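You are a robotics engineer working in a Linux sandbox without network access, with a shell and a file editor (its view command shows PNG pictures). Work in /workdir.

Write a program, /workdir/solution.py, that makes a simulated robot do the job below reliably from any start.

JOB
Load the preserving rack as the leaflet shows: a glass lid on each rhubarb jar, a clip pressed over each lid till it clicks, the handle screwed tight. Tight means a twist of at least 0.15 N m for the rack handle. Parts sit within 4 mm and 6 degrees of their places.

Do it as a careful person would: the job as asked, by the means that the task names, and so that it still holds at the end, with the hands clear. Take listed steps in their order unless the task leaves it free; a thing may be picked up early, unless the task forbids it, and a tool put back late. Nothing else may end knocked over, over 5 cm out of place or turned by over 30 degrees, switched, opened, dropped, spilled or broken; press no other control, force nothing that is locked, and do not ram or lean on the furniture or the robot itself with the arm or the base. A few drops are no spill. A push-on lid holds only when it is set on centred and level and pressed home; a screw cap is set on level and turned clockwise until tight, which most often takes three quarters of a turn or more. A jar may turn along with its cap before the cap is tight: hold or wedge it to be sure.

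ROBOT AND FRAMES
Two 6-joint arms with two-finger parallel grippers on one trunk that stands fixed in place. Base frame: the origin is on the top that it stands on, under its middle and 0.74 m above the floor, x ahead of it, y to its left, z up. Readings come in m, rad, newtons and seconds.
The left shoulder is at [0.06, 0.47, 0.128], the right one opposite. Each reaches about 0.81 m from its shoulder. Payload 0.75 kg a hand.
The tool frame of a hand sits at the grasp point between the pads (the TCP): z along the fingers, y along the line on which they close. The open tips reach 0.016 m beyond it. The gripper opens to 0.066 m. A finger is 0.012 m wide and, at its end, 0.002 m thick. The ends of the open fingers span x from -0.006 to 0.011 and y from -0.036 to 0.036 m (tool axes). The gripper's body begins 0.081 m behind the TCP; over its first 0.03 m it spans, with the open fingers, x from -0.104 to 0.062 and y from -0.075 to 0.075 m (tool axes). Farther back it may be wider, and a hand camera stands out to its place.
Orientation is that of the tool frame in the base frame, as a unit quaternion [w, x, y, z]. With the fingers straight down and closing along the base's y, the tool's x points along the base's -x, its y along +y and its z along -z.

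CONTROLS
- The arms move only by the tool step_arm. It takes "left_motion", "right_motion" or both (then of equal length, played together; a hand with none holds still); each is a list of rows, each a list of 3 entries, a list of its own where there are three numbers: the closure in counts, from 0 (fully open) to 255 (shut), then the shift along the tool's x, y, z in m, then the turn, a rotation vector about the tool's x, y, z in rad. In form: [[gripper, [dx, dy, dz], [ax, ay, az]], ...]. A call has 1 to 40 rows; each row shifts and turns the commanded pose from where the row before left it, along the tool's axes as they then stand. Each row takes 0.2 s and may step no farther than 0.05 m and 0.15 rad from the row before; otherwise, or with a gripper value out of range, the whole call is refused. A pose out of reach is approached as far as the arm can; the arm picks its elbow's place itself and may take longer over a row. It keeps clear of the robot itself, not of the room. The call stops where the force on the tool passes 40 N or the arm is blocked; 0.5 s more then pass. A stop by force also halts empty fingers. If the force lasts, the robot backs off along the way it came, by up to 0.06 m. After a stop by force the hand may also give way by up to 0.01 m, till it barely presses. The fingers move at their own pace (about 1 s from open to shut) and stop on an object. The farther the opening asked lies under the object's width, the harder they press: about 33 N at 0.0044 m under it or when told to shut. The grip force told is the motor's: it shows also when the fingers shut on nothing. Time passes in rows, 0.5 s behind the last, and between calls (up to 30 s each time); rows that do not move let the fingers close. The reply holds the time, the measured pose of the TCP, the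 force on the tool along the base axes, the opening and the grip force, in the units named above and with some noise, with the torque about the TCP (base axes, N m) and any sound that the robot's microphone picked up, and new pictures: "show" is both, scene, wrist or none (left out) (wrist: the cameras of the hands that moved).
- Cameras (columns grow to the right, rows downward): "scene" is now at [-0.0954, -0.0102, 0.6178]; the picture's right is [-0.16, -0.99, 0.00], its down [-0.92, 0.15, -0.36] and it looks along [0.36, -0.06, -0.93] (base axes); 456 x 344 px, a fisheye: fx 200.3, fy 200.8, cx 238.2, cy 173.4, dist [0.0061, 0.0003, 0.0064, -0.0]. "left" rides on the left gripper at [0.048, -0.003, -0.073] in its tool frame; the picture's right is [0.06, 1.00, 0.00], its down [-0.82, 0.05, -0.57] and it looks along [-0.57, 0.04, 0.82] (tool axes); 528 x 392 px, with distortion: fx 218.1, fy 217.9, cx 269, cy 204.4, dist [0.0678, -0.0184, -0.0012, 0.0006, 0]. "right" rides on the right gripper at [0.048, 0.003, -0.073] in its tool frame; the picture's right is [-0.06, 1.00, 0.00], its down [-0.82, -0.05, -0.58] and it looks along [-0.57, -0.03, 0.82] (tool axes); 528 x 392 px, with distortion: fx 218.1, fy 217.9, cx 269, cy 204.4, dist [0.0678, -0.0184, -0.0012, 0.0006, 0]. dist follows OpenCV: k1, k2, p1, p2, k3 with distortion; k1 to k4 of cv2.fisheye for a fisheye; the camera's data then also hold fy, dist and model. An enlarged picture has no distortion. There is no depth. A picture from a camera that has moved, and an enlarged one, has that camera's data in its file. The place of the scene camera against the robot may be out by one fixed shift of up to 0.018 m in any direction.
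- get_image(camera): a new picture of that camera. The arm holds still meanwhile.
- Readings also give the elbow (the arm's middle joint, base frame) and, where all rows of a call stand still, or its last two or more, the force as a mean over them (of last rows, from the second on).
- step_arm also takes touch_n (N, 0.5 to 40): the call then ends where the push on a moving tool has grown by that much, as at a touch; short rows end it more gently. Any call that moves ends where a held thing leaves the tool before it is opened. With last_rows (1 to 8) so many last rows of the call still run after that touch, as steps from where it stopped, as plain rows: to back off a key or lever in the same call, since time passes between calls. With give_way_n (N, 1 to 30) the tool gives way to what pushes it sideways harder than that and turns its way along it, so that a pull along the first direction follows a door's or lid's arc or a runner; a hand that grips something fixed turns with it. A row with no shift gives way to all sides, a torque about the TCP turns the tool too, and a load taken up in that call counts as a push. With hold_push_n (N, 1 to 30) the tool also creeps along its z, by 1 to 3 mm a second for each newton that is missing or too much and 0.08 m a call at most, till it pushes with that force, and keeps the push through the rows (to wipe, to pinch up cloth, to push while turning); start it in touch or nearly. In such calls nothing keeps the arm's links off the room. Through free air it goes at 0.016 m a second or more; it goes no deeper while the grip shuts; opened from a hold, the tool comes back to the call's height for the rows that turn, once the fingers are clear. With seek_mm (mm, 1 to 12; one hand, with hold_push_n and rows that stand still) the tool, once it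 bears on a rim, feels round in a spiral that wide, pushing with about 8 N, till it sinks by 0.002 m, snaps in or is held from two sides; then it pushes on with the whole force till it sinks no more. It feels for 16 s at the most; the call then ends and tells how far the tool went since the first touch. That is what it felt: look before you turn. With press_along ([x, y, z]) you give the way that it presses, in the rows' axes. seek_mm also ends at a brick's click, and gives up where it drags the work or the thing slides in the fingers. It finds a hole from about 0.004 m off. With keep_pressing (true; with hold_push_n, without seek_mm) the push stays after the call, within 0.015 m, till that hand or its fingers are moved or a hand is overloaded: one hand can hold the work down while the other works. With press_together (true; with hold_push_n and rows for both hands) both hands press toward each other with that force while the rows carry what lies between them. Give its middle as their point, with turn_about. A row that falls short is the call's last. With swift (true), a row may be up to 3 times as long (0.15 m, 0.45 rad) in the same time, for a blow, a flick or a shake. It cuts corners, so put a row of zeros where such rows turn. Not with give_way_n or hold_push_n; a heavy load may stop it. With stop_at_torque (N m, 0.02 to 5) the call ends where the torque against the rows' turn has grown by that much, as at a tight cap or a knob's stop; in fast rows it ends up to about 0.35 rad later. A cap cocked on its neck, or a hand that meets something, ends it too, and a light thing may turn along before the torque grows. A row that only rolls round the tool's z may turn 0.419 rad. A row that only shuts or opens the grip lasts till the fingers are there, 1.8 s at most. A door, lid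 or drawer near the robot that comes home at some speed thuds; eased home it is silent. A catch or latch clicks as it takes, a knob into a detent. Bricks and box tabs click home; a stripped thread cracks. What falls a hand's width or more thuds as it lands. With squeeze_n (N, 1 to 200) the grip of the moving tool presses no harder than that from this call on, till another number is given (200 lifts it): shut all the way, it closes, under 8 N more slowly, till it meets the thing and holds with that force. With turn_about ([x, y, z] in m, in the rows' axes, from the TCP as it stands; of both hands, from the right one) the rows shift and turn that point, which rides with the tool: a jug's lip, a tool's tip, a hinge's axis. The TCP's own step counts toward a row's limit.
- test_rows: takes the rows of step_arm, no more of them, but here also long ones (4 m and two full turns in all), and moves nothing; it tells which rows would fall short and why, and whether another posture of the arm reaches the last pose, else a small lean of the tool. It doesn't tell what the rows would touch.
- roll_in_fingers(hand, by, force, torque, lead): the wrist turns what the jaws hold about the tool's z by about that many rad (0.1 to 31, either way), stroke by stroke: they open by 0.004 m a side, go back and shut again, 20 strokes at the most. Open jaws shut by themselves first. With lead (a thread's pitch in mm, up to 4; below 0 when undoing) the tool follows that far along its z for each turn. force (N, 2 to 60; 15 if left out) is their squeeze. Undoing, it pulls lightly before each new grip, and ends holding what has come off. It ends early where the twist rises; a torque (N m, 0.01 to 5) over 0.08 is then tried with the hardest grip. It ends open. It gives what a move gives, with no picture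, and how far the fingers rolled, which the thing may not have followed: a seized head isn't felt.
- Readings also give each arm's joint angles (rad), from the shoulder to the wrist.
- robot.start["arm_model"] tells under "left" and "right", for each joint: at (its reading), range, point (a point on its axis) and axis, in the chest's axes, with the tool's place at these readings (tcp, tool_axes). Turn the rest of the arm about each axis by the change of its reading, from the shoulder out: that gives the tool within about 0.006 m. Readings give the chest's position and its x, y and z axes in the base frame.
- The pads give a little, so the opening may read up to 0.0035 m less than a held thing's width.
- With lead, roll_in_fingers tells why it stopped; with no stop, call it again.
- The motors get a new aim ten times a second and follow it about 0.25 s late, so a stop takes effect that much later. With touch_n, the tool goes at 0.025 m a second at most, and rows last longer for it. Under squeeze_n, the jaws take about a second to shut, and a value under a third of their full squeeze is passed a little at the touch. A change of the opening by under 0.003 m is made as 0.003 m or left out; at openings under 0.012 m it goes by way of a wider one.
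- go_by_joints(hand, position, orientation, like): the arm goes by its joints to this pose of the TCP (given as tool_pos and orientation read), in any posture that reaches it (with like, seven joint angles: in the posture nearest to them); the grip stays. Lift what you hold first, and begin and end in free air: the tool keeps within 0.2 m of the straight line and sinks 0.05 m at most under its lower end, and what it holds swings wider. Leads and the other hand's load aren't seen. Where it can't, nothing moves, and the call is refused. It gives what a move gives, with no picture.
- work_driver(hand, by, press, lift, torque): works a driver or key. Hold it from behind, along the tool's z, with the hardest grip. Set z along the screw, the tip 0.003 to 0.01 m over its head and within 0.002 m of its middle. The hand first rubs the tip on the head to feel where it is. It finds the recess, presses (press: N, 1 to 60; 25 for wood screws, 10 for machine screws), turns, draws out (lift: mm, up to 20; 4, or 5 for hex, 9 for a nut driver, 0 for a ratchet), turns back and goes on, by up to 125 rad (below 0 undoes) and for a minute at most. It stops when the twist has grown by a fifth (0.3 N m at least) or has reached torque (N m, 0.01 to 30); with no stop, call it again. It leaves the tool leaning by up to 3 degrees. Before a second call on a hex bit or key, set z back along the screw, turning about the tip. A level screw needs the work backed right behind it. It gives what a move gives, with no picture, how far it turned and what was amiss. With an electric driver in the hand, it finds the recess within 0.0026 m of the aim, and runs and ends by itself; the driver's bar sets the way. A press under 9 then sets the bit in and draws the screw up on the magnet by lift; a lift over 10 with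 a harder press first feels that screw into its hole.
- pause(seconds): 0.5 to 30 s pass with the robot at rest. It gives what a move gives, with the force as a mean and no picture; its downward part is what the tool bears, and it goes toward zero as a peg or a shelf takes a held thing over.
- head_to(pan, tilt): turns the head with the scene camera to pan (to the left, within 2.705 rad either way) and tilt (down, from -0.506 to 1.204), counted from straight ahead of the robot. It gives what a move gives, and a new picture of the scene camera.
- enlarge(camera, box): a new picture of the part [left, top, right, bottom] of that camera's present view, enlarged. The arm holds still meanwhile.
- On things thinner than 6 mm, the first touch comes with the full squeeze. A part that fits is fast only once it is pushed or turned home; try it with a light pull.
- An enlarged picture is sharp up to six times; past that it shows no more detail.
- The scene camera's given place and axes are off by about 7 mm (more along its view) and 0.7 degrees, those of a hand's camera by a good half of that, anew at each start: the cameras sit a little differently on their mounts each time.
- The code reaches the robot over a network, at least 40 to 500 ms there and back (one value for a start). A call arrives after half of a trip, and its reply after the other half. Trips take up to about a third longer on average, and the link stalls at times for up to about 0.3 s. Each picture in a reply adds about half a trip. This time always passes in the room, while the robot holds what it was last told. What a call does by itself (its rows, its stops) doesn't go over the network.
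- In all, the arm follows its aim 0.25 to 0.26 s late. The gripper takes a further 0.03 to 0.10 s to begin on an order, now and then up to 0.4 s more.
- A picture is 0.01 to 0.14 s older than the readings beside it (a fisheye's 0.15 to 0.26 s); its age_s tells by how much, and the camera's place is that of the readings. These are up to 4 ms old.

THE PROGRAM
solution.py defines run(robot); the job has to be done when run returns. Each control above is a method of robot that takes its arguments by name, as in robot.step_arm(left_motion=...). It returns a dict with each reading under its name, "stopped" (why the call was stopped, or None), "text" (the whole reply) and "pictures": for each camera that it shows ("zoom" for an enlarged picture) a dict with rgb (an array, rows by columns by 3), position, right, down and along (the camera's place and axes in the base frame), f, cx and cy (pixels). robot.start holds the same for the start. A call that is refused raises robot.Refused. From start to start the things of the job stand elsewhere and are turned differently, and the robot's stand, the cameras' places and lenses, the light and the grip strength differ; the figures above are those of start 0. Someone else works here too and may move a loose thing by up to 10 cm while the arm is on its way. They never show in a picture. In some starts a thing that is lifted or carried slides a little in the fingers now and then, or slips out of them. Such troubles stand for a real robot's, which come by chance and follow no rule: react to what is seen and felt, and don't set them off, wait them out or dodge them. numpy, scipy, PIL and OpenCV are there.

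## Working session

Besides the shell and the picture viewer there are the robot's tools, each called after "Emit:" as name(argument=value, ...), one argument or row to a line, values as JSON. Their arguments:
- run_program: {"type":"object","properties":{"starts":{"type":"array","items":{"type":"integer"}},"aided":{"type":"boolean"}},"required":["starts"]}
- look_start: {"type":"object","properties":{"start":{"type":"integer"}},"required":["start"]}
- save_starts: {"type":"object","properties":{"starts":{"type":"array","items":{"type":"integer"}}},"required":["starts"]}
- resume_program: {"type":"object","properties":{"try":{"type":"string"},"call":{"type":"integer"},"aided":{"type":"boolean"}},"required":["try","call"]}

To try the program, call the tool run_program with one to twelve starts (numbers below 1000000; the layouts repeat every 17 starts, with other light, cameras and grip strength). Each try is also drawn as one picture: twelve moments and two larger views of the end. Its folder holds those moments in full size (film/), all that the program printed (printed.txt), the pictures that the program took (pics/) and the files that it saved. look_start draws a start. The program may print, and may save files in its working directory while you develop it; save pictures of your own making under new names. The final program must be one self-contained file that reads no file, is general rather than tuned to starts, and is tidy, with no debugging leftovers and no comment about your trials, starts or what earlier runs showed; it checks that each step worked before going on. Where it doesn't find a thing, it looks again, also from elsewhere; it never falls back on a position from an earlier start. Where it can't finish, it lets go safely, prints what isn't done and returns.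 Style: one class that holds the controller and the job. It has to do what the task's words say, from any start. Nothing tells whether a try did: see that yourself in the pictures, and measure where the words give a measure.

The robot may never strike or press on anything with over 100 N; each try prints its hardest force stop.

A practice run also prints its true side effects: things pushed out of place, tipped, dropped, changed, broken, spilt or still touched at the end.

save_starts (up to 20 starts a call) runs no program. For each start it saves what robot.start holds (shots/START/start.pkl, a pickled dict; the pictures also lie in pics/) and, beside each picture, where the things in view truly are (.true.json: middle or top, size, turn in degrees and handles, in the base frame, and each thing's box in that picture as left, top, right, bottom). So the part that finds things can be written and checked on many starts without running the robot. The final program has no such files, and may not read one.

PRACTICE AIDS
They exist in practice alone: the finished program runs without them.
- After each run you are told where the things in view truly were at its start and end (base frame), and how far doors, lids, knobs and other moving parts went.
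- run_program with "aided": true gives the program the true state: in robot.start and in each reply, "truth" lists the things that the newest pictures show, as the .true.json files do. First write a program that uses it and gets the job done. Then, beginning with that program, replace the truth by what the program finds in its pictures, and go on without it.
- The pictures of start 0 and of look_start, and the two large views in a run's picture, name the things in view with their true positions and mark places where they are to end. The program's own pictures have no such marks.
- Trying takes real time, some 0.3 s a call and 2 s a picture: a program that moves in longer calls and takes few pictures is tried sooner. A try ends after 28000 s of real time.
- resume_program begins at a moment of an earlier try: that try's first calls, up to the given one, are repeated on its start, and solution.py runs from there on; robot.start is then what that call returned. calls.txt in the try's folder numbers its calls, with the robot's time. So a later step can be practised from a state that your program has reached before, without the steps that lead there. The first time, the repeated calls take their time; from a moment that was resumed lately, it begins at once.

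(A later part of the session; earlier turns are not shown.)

```bash
cd /workdir/src; cat c_control.py
```

```text
# ---------------------------------------------------------------- the job

TRIES = 4
SURE = 0.3

# Twists as the wrist reads them, in N m, with some 0.05 of its own friction: the one aimed at, and
# the one that will do if the rack turns along.  THREAD is the least that the handle turns till then, in rad.
TIGHT, FIRM, THREAD = 0.3, 0.22, 12

# A clip slides away from the arm as it is pressed, so it is aimed this much short of the lid's middle.
CLIP_DRIFT = 0.0013

# Where the handle's foot feels for the stud, in steps of 1.6 mm along and across the camera's line of sight.
STUD_SEARCH = [(-1, 0), (-2, 0), (0, 0), (-1, 1), (-1, -1), (-3, 0), (1, 0), (0, 1), (0, -1), (-2, 1), (-2, -1)]

# The feet of the arms and the camera's mast: x, y, radius and top.
FIXTURES = np.array([[*SHOULDER["left"][:2], 0.105, 0.3], [*SHOULDER["right"][:2], 0.105, 0.3], [0, 0, 0.06, 0.7]])

TILES = [np.array([x, y, 0.0]) for x in (0.1, 0.4, 0.7) for y in (-0.25, 0.05, 0.35)]

# The leaflet stands in the left arm's way.  It waits behind the arm, and gets there by this lane
# (x, y, yaw in degrees) between the arm's foot and the camera's mast.
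LANE = [(np.array([x, y, 0.0]), about_z(np.radians(yaw))) for x, y, yaw in
        ((0.15, 0.265, 25), (0.05, 0.235, 8), (-0.05, 0.205, 5), (-0.14, 0.18, 12), (-0.21, 0.14, 30))]
RIDGE_AXES = turn([np.radians(150), 0, 0])
RIDGE_GRASP = RIDGE + 0.026 * RIDGE_AXES[:, 2]


class RackLoader:
    """The controller of the two arms and the job itself.  A step that goes wrong raises RuntimeError."""

    def __init__(self, robot):
        self.robot, self.now, self.clicked = robot, robot.start, False
        self.left, self.right = self.new_arm("left"), self.new_arm("right")
        self.lose_aim(self.left)
        self.lose_aim(self.right)
        self.scene_shift = np.zeros(3)
        self.leaflet = self.leaflet_home = self.rack = None
        self.leaflet_known = False
        self.cups = [SimpleNamespace(point=cup, parts=[], tried=False) for cup in CUPS]
        self.stud = SimpleNamespace(point=np.zeros(3), parts=[], tried=False)
        self.loose, self.vacated, self.screwed = [], [], 0.0

    @staticmethod
    def new_arm(name):
        # aim: the commanded pose; way: how each joint last turned; trim and usual_trim: what the lag
        # model misses; skew: the turn from the read to the true axes; lens: the camera's shift.
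        return SimpleNamespace(name=name, aim=None, aim_known=False, jaws=OPEN, held=None,
                               way=np.zeros(6), trim=np.zeros(6), usual_trim=np.zeros(6),
                               skew=np.eye(3), skew_doubt=0.06, lens=np.zeros(3))

    def assembly(self):
        """The rack and what is in place on it."""
        return [self.rack] + [part for slot in (*self.cups, self.stud) for part in slot.parts] if self.rack else []

    def parts(self):
        for arm in self.left, self.right:
            if arm.held:
                self.carried(arm)
        return self.assembly() + self.loose + ([self.leaflet] if self.leaflet else [])

    # ------------------------------------------------------------ readings

    def call(self, control, **arguments):
        reply = getattr(self.robot, control)(**arguments)
        if "left_tool_pos" in reply:
            self.now = reply
        self.clicked |= any(sound in line for line in reply["text"].splitlines() if line.startswith("heard")
                            for sound in ("snap", "click"))
        return reply

    def read_pose(self, arm):
        w, x, y, z = self.now[arm.name + "_orientation"]
        return np.array(self.now[arm.name + "_tool_pos"]), Rotation.from_quat([x, y, z, w]).as_matrix()

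    def read_joints(self, arm):
        rough = np.delete(self.now[arm.name + "_joint angles"], 2) * ([-1, 1, 1, -1, 1, -1] if arm is self.left else 1)
        return joints_for(arm.name, *self.read_pose(arm), rough)

    def opening(self, arm):
        return self.now[arm.name + "_opening"]

    def twist(self, arm):
        """The torque against a clockwise turn of the tool."""
        return -self.read_pose(arm)[1][:, 2] @ self.now[arm.name + "_wrist_torque"]

    @staticmethod
    def skew_at(arm, p):
        waist = about_z(bearing(arm.name, p))
        return waist @ arm.skew @ waist.T

    def pose(self, arm):
        p, R = self.read_pose(arm)
        return p, self.skew_at(arm, p) @ R

    # ------------------------------------------------------------ motion

    def fix_aim(self, arm):
        """Makes the commanded pose known by commanding one; the hand must be in free air."""
        if not arm.aim_known:
            p, R = self.read_pose(arm)
            with suppress(self.robot.Refused):
                self.call("go_by_joints", hand=arm.name, position=(p + 0.012 * UP).tolist(),
                          orientation=list(self.now[arm.name + "_orientation"]))
                arm.aim, arm.aim_known, arm.trim = (p + 0.012 * UP, R), True, arm.usual_trim

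    def lose_aim(self, arm):
        q = self.read_joints(arm)
        sag, play = joint_lag(arm.name, q)
        arm.aim, arm.aim_known = chain(arm.name, q + sag + arm.way * play)[2], False

    def play(self, arm, rows, **options):
        short = False
        for first in range(0, len(rows), 40):
            reply = self.call("step_arm", **{arm.name + "_motion": rows[first:first + 40]}, **options)
            stop, short = reply["stopped"] or "", short or "out of reach" in reply["text"]
            if stop:
                arm.aim, arm.aim_known, arm.way = self.read_pose(arm), False, np.zeros(6)
            elif short:
                self.lose_aim(arm)
            if arm.held and ("left the tool" in stop or self.opening(arm) < arm.held.kind.width / 2):
                lost, arm.held = self.carried(arm), None
                raise RuntimeError(f"the {lost.kind.name} slipped out of the fingers")
            if stop:
                raise RuntimeError(stop)

    @staticmethod
    def still(arm, count=1):
        return [[arm.jaws, [0, 0, 0], [0, 0, 0]]] * count

    @staticmethod
    def rows_to(arm, pose):
        rows = []
        for p, R in between(arm.aim, pose, 0.049, 0.148):
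            last_p, last_R = arm.aim
            rows.append([arm.jaws, (last_R.T @ (p - last_p)).tolist(), turn_of(last_R.T @ R).tolist()])
            arm.aim = p, R
        return rows

    def glide(self, arm, poses, pace=0.035, learn=True):
        """Moves through the poses in straight lines, leading each joint by its sag and friction."""
        q, start, rows, shoulder_way = self.read_joints(arm), self.pose(arm), [], arm.way[1]
        origin = start[0]
        for end in poses:
            for p, R in between(start, end, pace, min(0.12, 4 * pace + 0.02)):
                ahead = joints_for(arm.name, p, self.skew_at(arm, p).T @ R, q)
                arm.way, q = np.clip(arm.way + (ahead - q) / 0.002, -1, 1), ahead
                if arm.aim_known and (norm(p - origin) > 0.05 or arm.way[1] * shoulder_way < -0.5):
                    arm.trim = arm.usual_trim
                sag, play = joint_lag(arm.name, q)
                rows += self.rows_to(arm, chain(arm.name, q + sag + arm.way * play + arm.trim)[2])
            start = end
        self.play(arm, rows + self.still(arm))
        if norm(self.pose(arm)[0] - start[0]) > 0.03:
            self.lose_aim(arm)
            raise RuntimeError(f"the {arm.name} hand does not get there")
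        if learn:
            arm.trim = np.clip(arm.trim + q - self.read_joints(arm), -0.05, 0.05)
            if arm.aim_known:
                arm.usual_trim = 0.93 * arm.usual_trim + 0.07 * arm.trim

    def shift(self, arm, step, pace=0.01, learn=True):
        p, R = self.pose(arm)
        self.glide(arm, [(p + step, R)], pace, learn)

    def steer(self, arm, point, goal, leeway=0.0009, headroom=0.002):
        """Brings a point that rides with the tool to the goal.

        The last millimetres sideways are left to the wrist, whose joints have the least friction.
        """
        miss = np.full(3, np.inf)
        for _ in range(6):
            p, R = self.pose(arm)
            before, miss, lever = miss, goal - p - R @ point, R @ (point + [0, 0, HAND])
            if norm(miss) > 0.006 and norm(miss - before) < 0.25 * norm(miss):
                raise RuntimeError(f"the {arm.name} hand is held up")
            if abs(miss[2]) > headroom or norm(miss[:2]) > 0.004:
                self.shift(arm, miss, 0.008)
            elif norm(miss[:2]) > leeway and -lever[2] > 0.7 * norm(lever):
                step = miss * FLAT - UP * (miss[:2] @ lever[:2]) / lever[2]
                turned = turn(np.cross(lever, step) / (lever @ lever)) @ R
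                self.glide(arm, [(p + (turned - R)[:, 2] * HAND, turned)])
            else:
                return

    def roll(self, arm, angle):
        count = int(abs(angle) / 0.4) + 1
        arm.aim = arm.aim[0], arm.aim[1] @ about_z(angle)
        self.play(arm, [[arm.jaws, [0, 0, 0], [0, 0, angle / count]]] * count + self.still(arm))

    def grip(self, arm, opening):
        arm.jaws = int(round(SHUT * (1 - opening / FULL_OPENING)))
        self.play(arm, self.still(arm))

    # ------------------------------------------------------------ room to move

    def carried(self, arm):
        """The held part, with its pose brought up to date."""
        part = arm.held
        p, R = self.pose(arm)
        part.p, part.R = p + R @ part.grasp[0], R @ part.grasp[1]
        return part

    def obstacles(self, but=None):
        """Rows of x, y, radius and top for everything that stands about."""
        return np.reshape([[*(part.p + part.R @ [x, y, 0])[:2], radius, part.p[2] + top]
                           for part in without(self.parts(), [self.left.held, self.right.held, but])
                           for x, y, radius, _, top in part.kind.solids], (-1, 4))

    @staticmethod
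    def intrusion(points, obstacles, margin, ground=0.0):
        """How far the points would have to rise to clear the obstacles within the margin."""
        near = norm(points[:, None, :2] - obstacles[:, :2]) < obstacles[:, 2] + margin
        return ((near * obstacles[:, 3]).max(1, initial=ground) - points[:, 2]).max()

    def bulk(self, arm):
        """Points on the gripper and on the foot of what it holds, in tool axes."""
        points = [gripper_points(self.opening(arm))]
        if arm.held:
            p, R = arm.held.grasp
            points += [(ring(radius, foot, n=8)[:, :3] + [x, y, 0]) @ R.T + p for x, y, radius, foot, _ in arm.held.kind.solids]
        return np.vstack(points)

    def raised_path(self, arm, stops):
        """Poses from here through the stops, raised over what is in the way; a held part stays low."""
        poses, bulk, obstacles = [self.pose(arm)], self.bulk(arm), self.obstacles()
        for stop in stops:
            poses += between(poses[-1], stop, 0.015, 0.07)
        places = np.array([p for p, _ in poses])
        along = np.r_[0, np.cumsum(norm(np.diff(places[:, :2], axis=0)))]
        gap = 0.014 if arm.held else 0.03
        least = places[:, 2] + gap + [self.intrusion(p + bulk @ R.T, obstacles, 0.012, BOARD) for p, R in poses]
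        apart = np.abs(along[:, None] - along)
        places[:, 2] = np.max([(least - np.maximum(apart - 0.015, 0)).max(1),
                               places[0, 2] - 0.5 * along, places[-1, 2] - 0.5 * apart[-1]], axis=0)
        return [(p, R) for p, (_, R) in zip(places, poses)]

    def travel(self, arm, p, R):
        """Goes to the pose, round or over what is in the way; the hand turns the long way round if the wrist needs that."""
        self.fix_aim(arm)
        start_p, start_R = self.pose(arm)
        half_turned, across = start_R @ turn(turn_of(start_R.T @ R) / 2), unit(np.cross(UP, p - start_p))

        def cost(poses):
            places = np.array([place for place, _ in poses])
            length = norm(np.diff(places[:, :2], axis=0)).sum()
            return length * (1 + 20 * places[:, 2].mean()) + sum(not in_reach(arm.name, *pose) for pose in poses)

        halfways = [((start_p + p) / 2 + aside * across, half_turned) for aside in (0, -0.04, 0.04, -0.08, 0.08, -0.13, 0.13)]
        if abs(self.read_joints(arm)[5] - joints_for(arm.name, p, R)[5]) > 2:
            halfways.append(((start_p + p) / 2, about_z(np.pi) @ half_turned))
        poses = min((self.raised_path(arm, [halfway, (p, R)]) for halfway in halfways), key=cost)
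        if arm.held:
            self.glide(arm, poses + [(p, R)], 0.022)
        else:
            self.glide(arm, poses[::2] + [poses[-1], (p, R)], 0.04)

    def rest(self, arm):
        x, y, _ = self.pose(arm)[0]
        if arm is self.left and x < 0.1 < y:
            self.follow_lane(arm, *LANE[0], 0.09)
        p, R = SHOULDER[arm.name] * FLAT + [0.3, 0, 0.24], hand_axes(0)
        self.travel(arm, p + UP * max(self.intrusion(p + self.bulk(arm) @ R.T, self.obstacles(), 0.03) + 0.04, 0), R)

    # ------------------------------------------------------------ seeing with the hands

    def hand_view(self, arm):
        """A picture of the hand's camera, from where the camera truly is, with the fingers blanked."""
        view = make_view(self.call("get_image", camera=arm.name)["pictures"][arm.name], by_hand=True)
        p, R = self.pose(arm)
        skew = self.skew_at(arm, p)
        view.eye, view.axes = p + skew @ (view.eye - p) + R @ arm.lens, view.axes @ skew.T
        w = self.opening(arm) / 2
        corners = np.array([[0.008, w - 0.001, 0.017], [-0.005, w - 0.001, 0.017], [-0.03, w + 0.003, -0.05],
                            [0.024, w + 0.004, -0.05], [0.024, w + 0.033, -0.055], [0.008, w + 0.003, 0.017]])
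        for side in (-1, 1):
            rim = np.linspace(corners, np.roll(corners, -1, 0), 6).reshape(-1, 3) * [1, side, 1]
            cv2.fillConvexPoly(view.hidden, cv2.convexHull(project(view, rim @ R.T + p).astype(np.int32)), 1)
        return view

    def find_lens(self, arm):
        """Tells from the open fingertips how the camera sits on its mount."""
        view = self.hand_view(arm)
        view.hidden[:] = 0
        p, R = self.pose(arm)
        edges = moved(finger_outline(self.opening(arm)), p, R)
        shifts = grid(0.008, 0.001, np.arange(-0.014, 0.015, 0.002)) @ view.axes
        shift = shifts[shift_scores(view, edges, shifts).argmax()]
        shift, _, quality = track(view, edges, p, [0.005] * 3 + [1e-5] * 3, shift, reaches=(3, 2, 2, 1, 1))
        if quality > SURE:
            arm.lens = arm.lens - R.T @ shift
        self.note("lens", round(quality, 2), arm.lens * 1e3)

    def fit(self, view, parts, mark, search, lean):
        """Fits the parts, as one body, to the view: a shift, a turn about the mark, and the quality."""
        edges, shifts = visible_edges(view.eye, parts, self.parts()), [np.zeros(3)]
        if search and len(edges):
            shifts = grid(search, 0.002, (-0.008, 0, 0.008))
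            shifts = shifts[peaks(shifts, shift_scores(view, edges[::1 + len(edges) // 300], shifts), 4, 0.008)]
        spread = [0.01 if search else 0.003] * 3 + [lean, lean, 0.1 if search else 0.02]
        schedules = [REACHES, FAR_REACHES] if search and parts[0].kind is RACK else [REACHES]
        shift, spin, quality = max((track(view, edges, mark, spread, shift, reaches=reaches)
                                    for shift in shifts for reaches in schedules), key=lambda fit: fit[2])
        self.note("locate", view, moved(moved(edges, -mark, np.eye(3)), mark + shift, spin), parts, shift, spin, quality)
        return shift, spin, quality

    def locate(self, arm, view, parts, mark, search, least=0.25):
        """Brings the poses of the parts up to date; how standing ones seem to lean corrects the arm's skew.

        `mark` is the point of them that is to come out truest.
        """
        fallen = parts[0].kind is FALLEN_JAR
        shift, spin, quality = self.fit(view, parts, mark, search, 0.1 if fallen else arm.skew_doubt)
        if quality < least:
            raise RuntimeError(f"the {parts[0].kind.name} is not where it was")
        if fallen:
            return adopt(parts, [copied(part, mark, shift, spin) for part in parts])
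        p, yaw = self.pose(arm)[0], about_z(yaw_of(spin))
        level = turn(-turn_of(spin @ yaw.T) * (1.0 if arm.skew_doubt > 0.03 else 0.6))
        waist = about_z(bearing(arm.name, p))
        arm.skew, arm.skew_doubt = waist.T @ level @ waist @ arm.skew, max(0.02, arm.skew_doubt / 2)
        view.eye, view.axes = p + level @ (view.eye - p), view.axes @ level.T
        for part in parts:
            part.p, part.R = p + level @ (mark + shift - p) + yaw @ (part.p - mark), yaw @ part.R

    def locate_rack(self, view, point, search):
        """Locates the rack with its load, truest at a point of it; if it fits poorly, looks farther.

        It does not look as far as the next cup, which is too like this one.
        """
        body = self.assembly()
        quality = self.fit(view, body, self.on_rack(point), search, self.left.skew_doubt)[2]
        if quality < 0.38:
            places = [(max(quality + 0.06, 0.35), posed(body, 0), search)]
            for _, seen in sightings(view, body, grid(0.052, 0.004), np.radians(np.arange(-30, 31, 6)),
                                     [self.left.held] if self.left.held else []):
                adopt(body, seen)
                places.append((self.fit(view, body, self.on_rack(point), 0.008, self.left.skew_doubt)[2], seen, 0.008))
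            _, seen, search = best_of(places)
            adopt(body, seen)
            self.note("wide", [round(place[0], 2) for place in places], (self.rack.p - places[0][1][0].p) * 1e3)
        self.locate(self.left, view, body, self.on_rack(point), search)

    def locate_held(self, arm, view):
        """Measures how the held part lies between the pads; tells whether it is in sight and has not swung round."""
        part, (p, R) = self.carried(arm), self.pose(arm)
        pads, spread = p + R[:, 2] * part.kind.depth, [0.003, 0.001, 0.003, 0.02, 0.06, 0.02]

        def fitted(swing, search):
            seen = copied(part, pads, 0, turn(swing * R[:, 1]))
            edges, shifts = visible_edges(view.eye, [seen], []), grid(search, 0.001)[:, [0, 2, 1]] @ R.T
            shift, spin, quality = track(view, edges, pads, spread, shifts[shift_scores(view, edges, shifts).argmax()], R,
                                         REACHES if search else REACHES[2:])
            return quality - 0.06 * (search > 0) - 0.04 * (swing != 0), swing, copied(seen, pads, shift, spin)

        fits, least = [fitted(0, 0), fitted(0, 0.014)], 0.6 * part.kind.sure
        if best_of(fits)[0] < least:
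            fits += [fitted(swing, 0.024) for swing in np.arange(-6, 7) * 0.15]
        quality, swing, seen = best_of(fits)
        self.note("held", view, visible_edges(view.eye, [seen], []), [part], R.T @ (seen.p - part.p), R.T @ seen.R @ part.R.T @ R, quality)
        if quality >= least:
            part.grasp = R.T @ (seen.p - p), R.T @ seen.R
        return quality >= least and abs(swing) < 0.2

    # ------------------------------------------------------------ seeing the whole table

    def scene_view(self, control, **arguments):
        view = make_view(*self.call(control, camera="scene", **arguments)["pictures"].values())
        view.eye = view.eye + self.scene_shift
        return view

    def face(self, pan, tilt):
        self.call("head_to", pan=pan, tilt=tilt)
        return self.scene_view("get_image")

    def lookouts(self):
        """Batches of views, each with the middle of the ground it covers: from the head, then from the hands."""
        overview, batch = self.face(0.3, 1.05), []
        for middle in TILES:
            corners = project(overview, middle + grid(0.19, 0.19, (0, 0.12)))
            box = np.clip([corners.min(0), corners.max(0)], 0, overview.hidden.shape[::-1])
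            batch.append((self.scene_view("enlarge", box=box.round().astype(int).ravel().tolist()), middle))
        yield batch
        for arm, x, y in (self.left, 0.6, 0.3), (self.left, 0.45, 0.05), (self.right, 0.2, -0.15):
            middle = np.array([x, y, 0.0])
            heading = bearing(arm.name, middle)
            self.travel(arm, middle + about_z(heading) @ [-0.09, 0, 0.22], hand_axes(heading, 0.1))
            view = self.hand_view(arm)
            self.rest(arm)
            yield [(view, middle)]

    def survey(self):
        """Finds the rack and the parts that are not on it yet; returns those that the head saw, each with its line of sight."""
        body = self.assembly() or [new_part(RACK, TILES[0], np.pi / 4)]
        wanted = {of_kind.name: lacking(of_kind, body) for of_kind in (JAR, LID, CLIP, HANDLE)}
        racks, found, unsearched, by_head = [], [], [], None
        for batch in self.lookouts():
            for view, middle in batch:
                racks += sightings(view, posed(body, (middle - body[0].p) * FLAT), grid(0.16, 0.008),
                                   np.radians(np.arange(-40, 41, 5)), count=2)
            unsearched += batch
            quality, seen = best_of(racks)
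            if quality < 0.26:
                continue
            self.rack = body[0]
            adopt(body, seen)
            for (view, middle), kinds in product(unsearched, ([JAR], [LID], [CLIP], [HANDLE, HOLDER])):
                if wanted[kinds[0].name]:
                    guess = [new_part(of_kind, middle + BOARD * UP) for of_kind in kinds]
                    angles = np.arange(4) * np.pi / 4 if kinds[0] is CLIP else [0]
                    found += [(*pair, view) for pair in sightings(view, guess, grid(0.16, 0.005), angles, body, count=7)]
            self.loose, missing, unsearched, by_head = [], dict(wanted), [], []
            for quality, parts, view in sorted(found, key=lambda find: -find[0]):
                apart = norm((parts[0].p - self.rack.p)[:2]) > 0.09 and all(norm(parts[0].p - other.p) > 0.04 for other in self.loose)
                if quality > SURE and apart and missing[parts[0].kind.name]:
                    self.loose += parts
                    missing[parts[0].kind.name] -= 1
                    by_head += [(part, part.p - view.eye) for part in parts if not view.by_hand]
                    self.note("found", quality, parts[0])
            self.note("survey", round(best_of(racks)[0], 2), self.rack.p * 1e3, missing)
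            if not any(missing.values()):
                break
        if by_head is None:
            raise RuntimeError("the rack is not in sight")
        return by_head
```

```bash
cd /workdir/src; sed -n 1,290p d_job.py
```

```text
    # ------------------------------------------------------------ picking up and putting down

    @staticmethod
    def grasp_point(part, R):
        """Where the TCP belongs.  Leaning fingers take a clip higher, so that their edges clear its strip."""
        forward = R[:, 2] * FLAT * (part.kind is CLIP)
        return part.p + part.R[:, 2] * (part.kind.grip + 0.006 * norm(forward)) + 0.003 * forward - R[:, 2] * part.kind.depth

    def grasp_axes(self, arm, part):
        """The least leaning way to take the part that is in reach and clear of its neighbours, with its cost.

        A clip is taken square on, unless it is so far off that only a grasp askew reaches it.
        """
        toward, obstacles = bearing(arm.name, part.p), self.obstacles(but=part)
        if part.kind is CLIP:
            headings = [(yaw_of(part.R) + side + askew, 1.6 * abs(askew))
                        for side in (-np.pi / 2, np.pi / 2) for askew in np.radians(np.arange(-24, 25, 8))]
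        else:
            headings = [(toward + aside, 0) for aside in np.radians(np.arange(-90, 91, 15))]
        lift = 0.06 if part.kind is HANDLE else 0.025
        options = [(np.inf, hand_axes(toward))]
        for heading, cost in headings:
            for lean in np.radians(np.arange(0, 73, 2.5)):
                R = hand_axes(heading, lean)
                p = self.grasp_point(part, R)
                if in_reach(arm.name, p, R) and in_reach(arm.name, p + lift * UP, R):
                    jam = self.intrusion(p + gripper_points(FULL_OPENING) @ R.T, obstacles, 0.006) + 0.004
                    cost += max(lean, 3 * lean - 1.9) + 0.15 * abs(wrap(heading - toward)) + 60 * max(jam, 0)
                    options.append((cost, R))
                    break
        return min(options, key=lambda option: option[0])

    def righting_axes(self, arm, jar):
        """The way to take a fallen jar that leaves the hand least leaning once the jar is upright, with its cost."""
        mouth, options = np.arctan2(jar.R[1, 2], jar.R[0, 2]), [(np.inf, None)]
        obstacles = np.vstack([self.obstacles(), FIXTURES])
        for lean in np.radians(np.arange(-40, 51, 5)):
            R, left_over = hand_axes(mouth + np.pi * (lean >= 0), lean), abs(tilt_of(jar.R) - abs(lean))
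            p = self.grasp_point(jar, R)
            jam = self.intrusion(p + gripper_points(FULL_OPENING) @ R.T, obstacles, 0.006)
            if left_over < (0.95 if lean >= 0 else 1.15) and jam < 0.03 and all(in_reach(arm.name, p + lift * UP, R) for lift in (0, 0.025)):
                options.append((left_over + 60 * max(jam, 0), R))
        return min(options, key=lambda option: option[0])

    def grasp_pose(self, arm, part):
        cost, R = self.righting_axes(arm, part) if part.kind is FALLEN_JAR else self.grasp_axes(arm, part)
        if cost == np.inf:
            raise RuntimeError(f"the {part.kind.name} is out of reach")
        return self.grasp_point(part, R), R

    def reach_for(self, arm, part):
        """Brings the open fingers round the part, looking twice on the way."""
        of_kind, sure = part.kind, min(part.kind.sure, SURE)
        above = UP * (of_kind.height - of_kind.grip + 0.024 - of_kind.depth)
        goal, R = self.grasp_pose(arm, part)
        self.travel(arm, goal + above - 0.04 * R[:, 2], R)
        self.locate(arm, self.hand_view(arm), [part], part.p + part.R[:, 2] * of_kind.mark, 0.026, sure)
        goal, R = self.grasp_pose(arm, part)
        self.glide(arm, [(goal + above, R)], 0.015)
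        self.locate(arm, self.hand_view(arm), [part], part.p + part.R[:, 2] * of_kind.mark, 0.006, sure)
        if of_kind is CLIP:
            self.grip(arm, 0.036)
        goal, R = self.grasp_pose(arm, part)
        self.glide(arm, [(goal + 0.7 * above, R)], 0.008)
        self.steer(arm, np.zeros(3), goal + 0.7 * above, 0.001, 0.004)
        self.steer(arm, np.zeros(3), goal, 0.001, 0.0012)

    def shut_on(self, arm, part):
        self.grip(arm, 0)
        self.note("grip", part.kind.name, round(self.opening(arm), 4), np.degrees(tilt_of(-self.pose(arm)[1])).round())
        if abs(self.opening(arm) - part.kind.width) > min(0.005, part.kind.width / 2):
            raise RuntimeError(f"the fingers missed the {part.kind.name}")

    def pick(self, arm, part):
        self.reach_for(arm, part)
        p, R = self.pose(arm)
        self.shut_on(arm, part)
        if part.kind is CLIP and self.opening(arm) < CLIP.width + 0.0007:
            part.R = about_z(wrap(heading_of(R) + np.pi / 2 - yaw_of(part.R), np.pi)) @ part.R
        slide = R[:, 1] * (R[:, 1] @ (p - part.p - part.R[:, 2] * part.kind.grip))
        arm.held, part.grasp, self.clicked = part, (R.T @ (part.p + slide - p), R.T @ part.R), False
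        if part.kind.name in ("jar", "lid", "clip") and norm((part.p - self.rack.p)[:2]) > 0.12:
            self.vacated.append(part.p)
        self.shift(arm, UP * (0.052 if part.kind is HANDLE else 0.016), 0.006)
        self.check_grasp(arm, self.hand_view(arm))

    def check_grasp(self, arm, view):
        if not self.locate_held(arm, view):
            raise RuntimeError(f"the {arm.held.kind.name} has shifted in the fingers")

    def let_go(self, arm):
        """Opens the fingers and draws them back."""
        narrow = self.opening(arm) < 0.04
        if arm.held:
            self.carried(arm).R = about_z(yaw_of(arm.held.R))
        arm.held = None
        self.grip(arm, self.opening(arm) + 0.017 if narrow else FULL_OPENING)
        p, R = self.pose(arm)
        clear = [(p - 0.045 * R[:, 2], R)]
        self.glide(arm, clear, 0.01)
        if not arm.aim_known:
            self.fix_aim(arm)
            self.glide(arm, clear, 0.01)
        if narrow:
            self.grip(arm, FULL_OPENING)

    @staticmethod
    def holding_pose(arm, foot, yaw):
        """The pose of the tool that has the held part upright at that place."""
        p, R = arm.held.grasp
        R = about_z(yaw) @ R.T
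        return foot - R @ p, R

    def placing_yaw(self, arm, foot, hover, yaws=None):
        """The turn of the held part with which the hand has most room and ease at that place."""
        obstacles, options = self.obstacles(), []
        for yaw in np.radians(np.arange(0, 360, 10)) if yaws is None else yaws:
            p, R = self.holding_pose(arm, foot, yaw)
            jam = self.intrusion(p + gripper_points(FULL_OPENING) @ R.T, obstacles, 0.006) + 0.006
            twist = abs(wrap(heading_of(R) - bearing(arm.name, foot)))
            wrist_straight = max(0.45 - joints_for(arm.name, p, R)[4], 0)
            far = sum(cost for slack, cost in ((0, 1), (0.012, 9)) for height in (0, hover)
                      if not in_reach(arm.name, p + height * UP, R, slack))
            awkward = not all(in_reach(arm.name, *pose) for pose in between(self.pose(arm), (p, R), 0.04, 0.12))
            options.append((max(twist, 3 * twist - 3) + 200 * max(jam, 0) + 4 * wrist_straight + far + 2 * awkward, yaw))
        return min(options)[1]

    def lower(self, arm, z, doubt, least_step=0.0025, least_lag=0.0025):
        """Lowers the held part in steps until it bears on something; returns how far over z that is.

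        Within `doubt` of z the steps are small, and it goes no farther than that under z.  Friction
        alone can hold the hand back, so the higher it stalls, the farther it has to lag.
        """
        p, R = self.pose(arm)
        over = self.carried(arm).p[2] - z
        while over > -doubt:
            step = np.clip(over - doubt, least_step, 0.008)
            p = p - step * UP
            self.glide(arm, [(p, R)], 0.004, learn=False)
            before, over = over, self.carried(arm).p[2] - z
            if before - over < 0.3 * step and self.pose(arm)[0][2] - p[2] > np.clip(over, least_lag, 0.007):
                break
        self.note("lowered", round(over * 1e3, 1))
        return over

    def free_spots(self, part):
        """Places on the part's own board from which others have been taken."""
        others = self.obstacles(but=part)
        return [spot for spot in self.vacated if np.all(norm(others[:, :2] - spot[:2]) > others[:, 2] + 0.045)]

    def put_down(self, arm, spot):
        for _ in range(2):
            self.travel(arm, *self.holding_pose(arm, spot + 0.02 * UP, self.placing_yaw(arm, spot, 0.02)))
            if self.locate_held(arm, self.hand_view(arm)):
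                break
        self.lower(arm, spot[2], 0.012, least_lag=0.005)
        self.let_go(arm)

    def bring_near(self, part):
        """Moves a part that is too far for the left hand's upright grasp to a nearer place."""
        spots = [spot for spot in self.free_spots(part) if norm(spot - part.p) < 0.3 and
                 norm(spot - SHOULDER["left"]) < norm(part.p - SHOULDER["left"]) - 0.02]
        if spots:
            arm = min((self.left, self.right), key=lambda arm: self.grasp_axes(arm, part)[0])
            if arm is self.right:
                self.rest(self.left)
            self.pick(arm, part)
            self.put_down(arm, min(spots, key=lambda spot: norm(spot - SHOULDER["left"])))
            if arm is self.right:
                self.rest(arm)

    def stand_jar_up(self):
        """Looks for a jar that has toppled, and sets it upright on a free place."""
        self.withdraw()
        for batch in self.lookouts():
            quality, jar = best_of([(0, None)] + [pair for view, middle in batch for pair in spot_fallen_jar(view, middle, self.parts())])
            self.note("fallen", quality, jar)
            if quality > FALLEN_JAR.sure:
                self.pick(min((self.left, self.right), key=lambda arm: self.righting_axes(arm, jar)[0]), jar)
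                self.withdraw()
                self.loose.append(new_part(JAR, jar.p))
                return

    def take(self, of_kind):
        """Picks up the handiest loose part of the kind with the left hand."""
        if of_kind is JAR and lacking(JAR, self.assembly() + self.loose) > 0:
            self.stand_jar_up()
        parts = [part for part in self.loose if part.kind is of_kind]
        if not parts:
            raise RuntimeError(f"no {of_kind.name} is in sight")
        part = min(parts, key=lambda part: self.grasp_axes(self.left, part)[0] + norm(part.p - SHOULDER["left"]))
        if self.grasp_axes(self.left, part)[0] > of_kind.lean:
            self.bring_near(part)
        self.pick(self.left, part)

    # ------------------------------------------------------------ loading the rack

    def on_rack(self, point):
        return self.rack.p + self.rack.R @ point

    def seat(self, slot, of_kind):
        """Where the foot of the slot's next part belongs."""
        middle = slot.parts[-1].p if slot.parts else self.on_rack(slot.point)
        return middle * FLAT + UP * (self.rack.p[2] + of_kind.seat + 0.0015)

    def look_at_rack(self, point=np.zeros(3)):
        arm = self.left
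        height = max(part.p[2] + part.kind.height for part in self.assembly()) + 0.09
        heading = bearing(arm.name, self.on_rack(point))
        self.travel(arm, self.on_rack(point) + about_z(heading) @ [-0.02, 0, height], hand_axes(heading, 0.1))
        view = self.hand_view(arm)
        self.locate_rack(view, point + CUP_RIM * UP, 0.03)
        return view

    def seat_yaws(self, of_kind):
        """Clips lie along the rack; the handle is held so that the camera sees between the jars to its foot."""
        if of_kind is CLIP:
            return yaw_of(self.rack.R) + np.array([0, np.pi])
        if of_kind is HANDLE:
            return yaw_of(self.rack.R) - heading_of(self.left.held.grasp[1].T) + np.arange(4) * np.pi / 2

    def hover(self, slot, short):
        """Brings the held part just over its seat, or that much short of it, looking at both."""
        arm, part = self.left, self.left.held
        of_kind = part.kind
        heights = (0.1, 0.05, 0.015, 0.004) if of_kind is HANDLE else (0.022, 0.016, 0.005)

        def over_seat(height):
            return self.seat(slot, of_kind) + about_z(heading_of(self.pose(arm)[1])) @ [-short, 0, of_kind.entry + height]

        for _ in range(TRIES):
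            yaw = self.placing_yaw(arm, self.seat(slot, of_kind), of_kind.entry + heights[0], self.seat_yaws(of_kind))
            self.travel(arm, *self.holding_pose(arm, over_seat(heights[0]), yaw))
            yaw -= yaw_of(self.rack.R)
            for height in heights[1:]:
                view = self.hand_view(arm)
                self.check_grasp(arm, view)
                self.locate_rack(view, slot.point + UP * (of_kind.seat + of_kind.entry), 0.012 if height == heights[1] else 0)
                if norm((self.carried(arm).p - over_seat(0))[:2]) > 0.02:
                    break
                self.glide(arm, [self.holding_pose(arm, over_seat(height), yaw + yaw_of(self.rack.R))], 0.006)
                self.steer(arm, part.grasp[0], over_seat(height))
            else:
                return
        raise RuntimeError("the rack does not stay in its place")

    def press_clip(self):
        """Presses harder and harder; tells whether the clip clicked, which it may do as the hand eases off."""
        arm = self.left
        for force in (14, 22, 30):
            if not self.clicked:
                self.play(arm, self.still(arm, 10), hold_push_n=force, press_along=(self.pose(arm)[1].T @ -UP).tolist())
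                self.lose_aim(arm)
                self.note("pressed", force, self.clicked)
        pressed, R = self.pose(arm)
        for rise in np.arange(1, 8) * 0.004:
            if not self.clicked and self.pose(arm)[0][2] < pressed[2] + 0.007:
                self.glide(arm, [(pressed + rise * UP, R)], 0.004, learn=False)
        return self.clicked

    def find_stud(self):
        """Sinks the handle's foot onto the stud; tells whether it is on.

        The pictures leave the height in doubt, so it first touches the stud off its middle.  It is on
        when it gets well under the height at which the misses mostly come to rest.
        """
        arm, handle = self.left, self.left.held
        top = self.seat(self.stud, HANDLE) + UP * HANDLE.entry
        sight = top - self.hand_view(arm).eye
        level = about_z(np.arctan2(sight[1], sight[0]))
        self.steer(arm, handle.grasp[0], top + level @ [0.003, 0, 0.005])
        over = self.lower(arm, top[2], 0.006, 0.0015, 0.004)
        self.note("down", self.stud)
        if abs(over) > 0.006:
            return False
        top = top + sight * over / sight[2]
        rests = [top[2]]
        for along, across in STUD_SEARCH:
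            goal = top + level @ [0.0016 * along, 0.0016 * across, 0.003]
            self.shift(arm, 0.007 * UP, 0.004)
            if tilt_of(self.carried(arm).R) > 0.03:
                self.glide(arm, [self.holding_pose(arm, goal + 0.002 * UP, yaw_of(handle.R))], 0.004)
            self.steer(arm, handle.grasp[0], goal, 0.0006, 0.0012)
            self.note("over", self.stud)
            self.lower(arm, top[2] - HANDLE.entry, 0.008, 0.0015)
            self.play(arm, self.still(arm, 5))
            rim, felt = sorted(rests)[len(rests) // 2], self.carried(arm).p[2]
            self.locate_held(arm, self.hand_view(arm))
            self.note("down", self.stud)
            rests.append(self.carried(arm).p[2])
```

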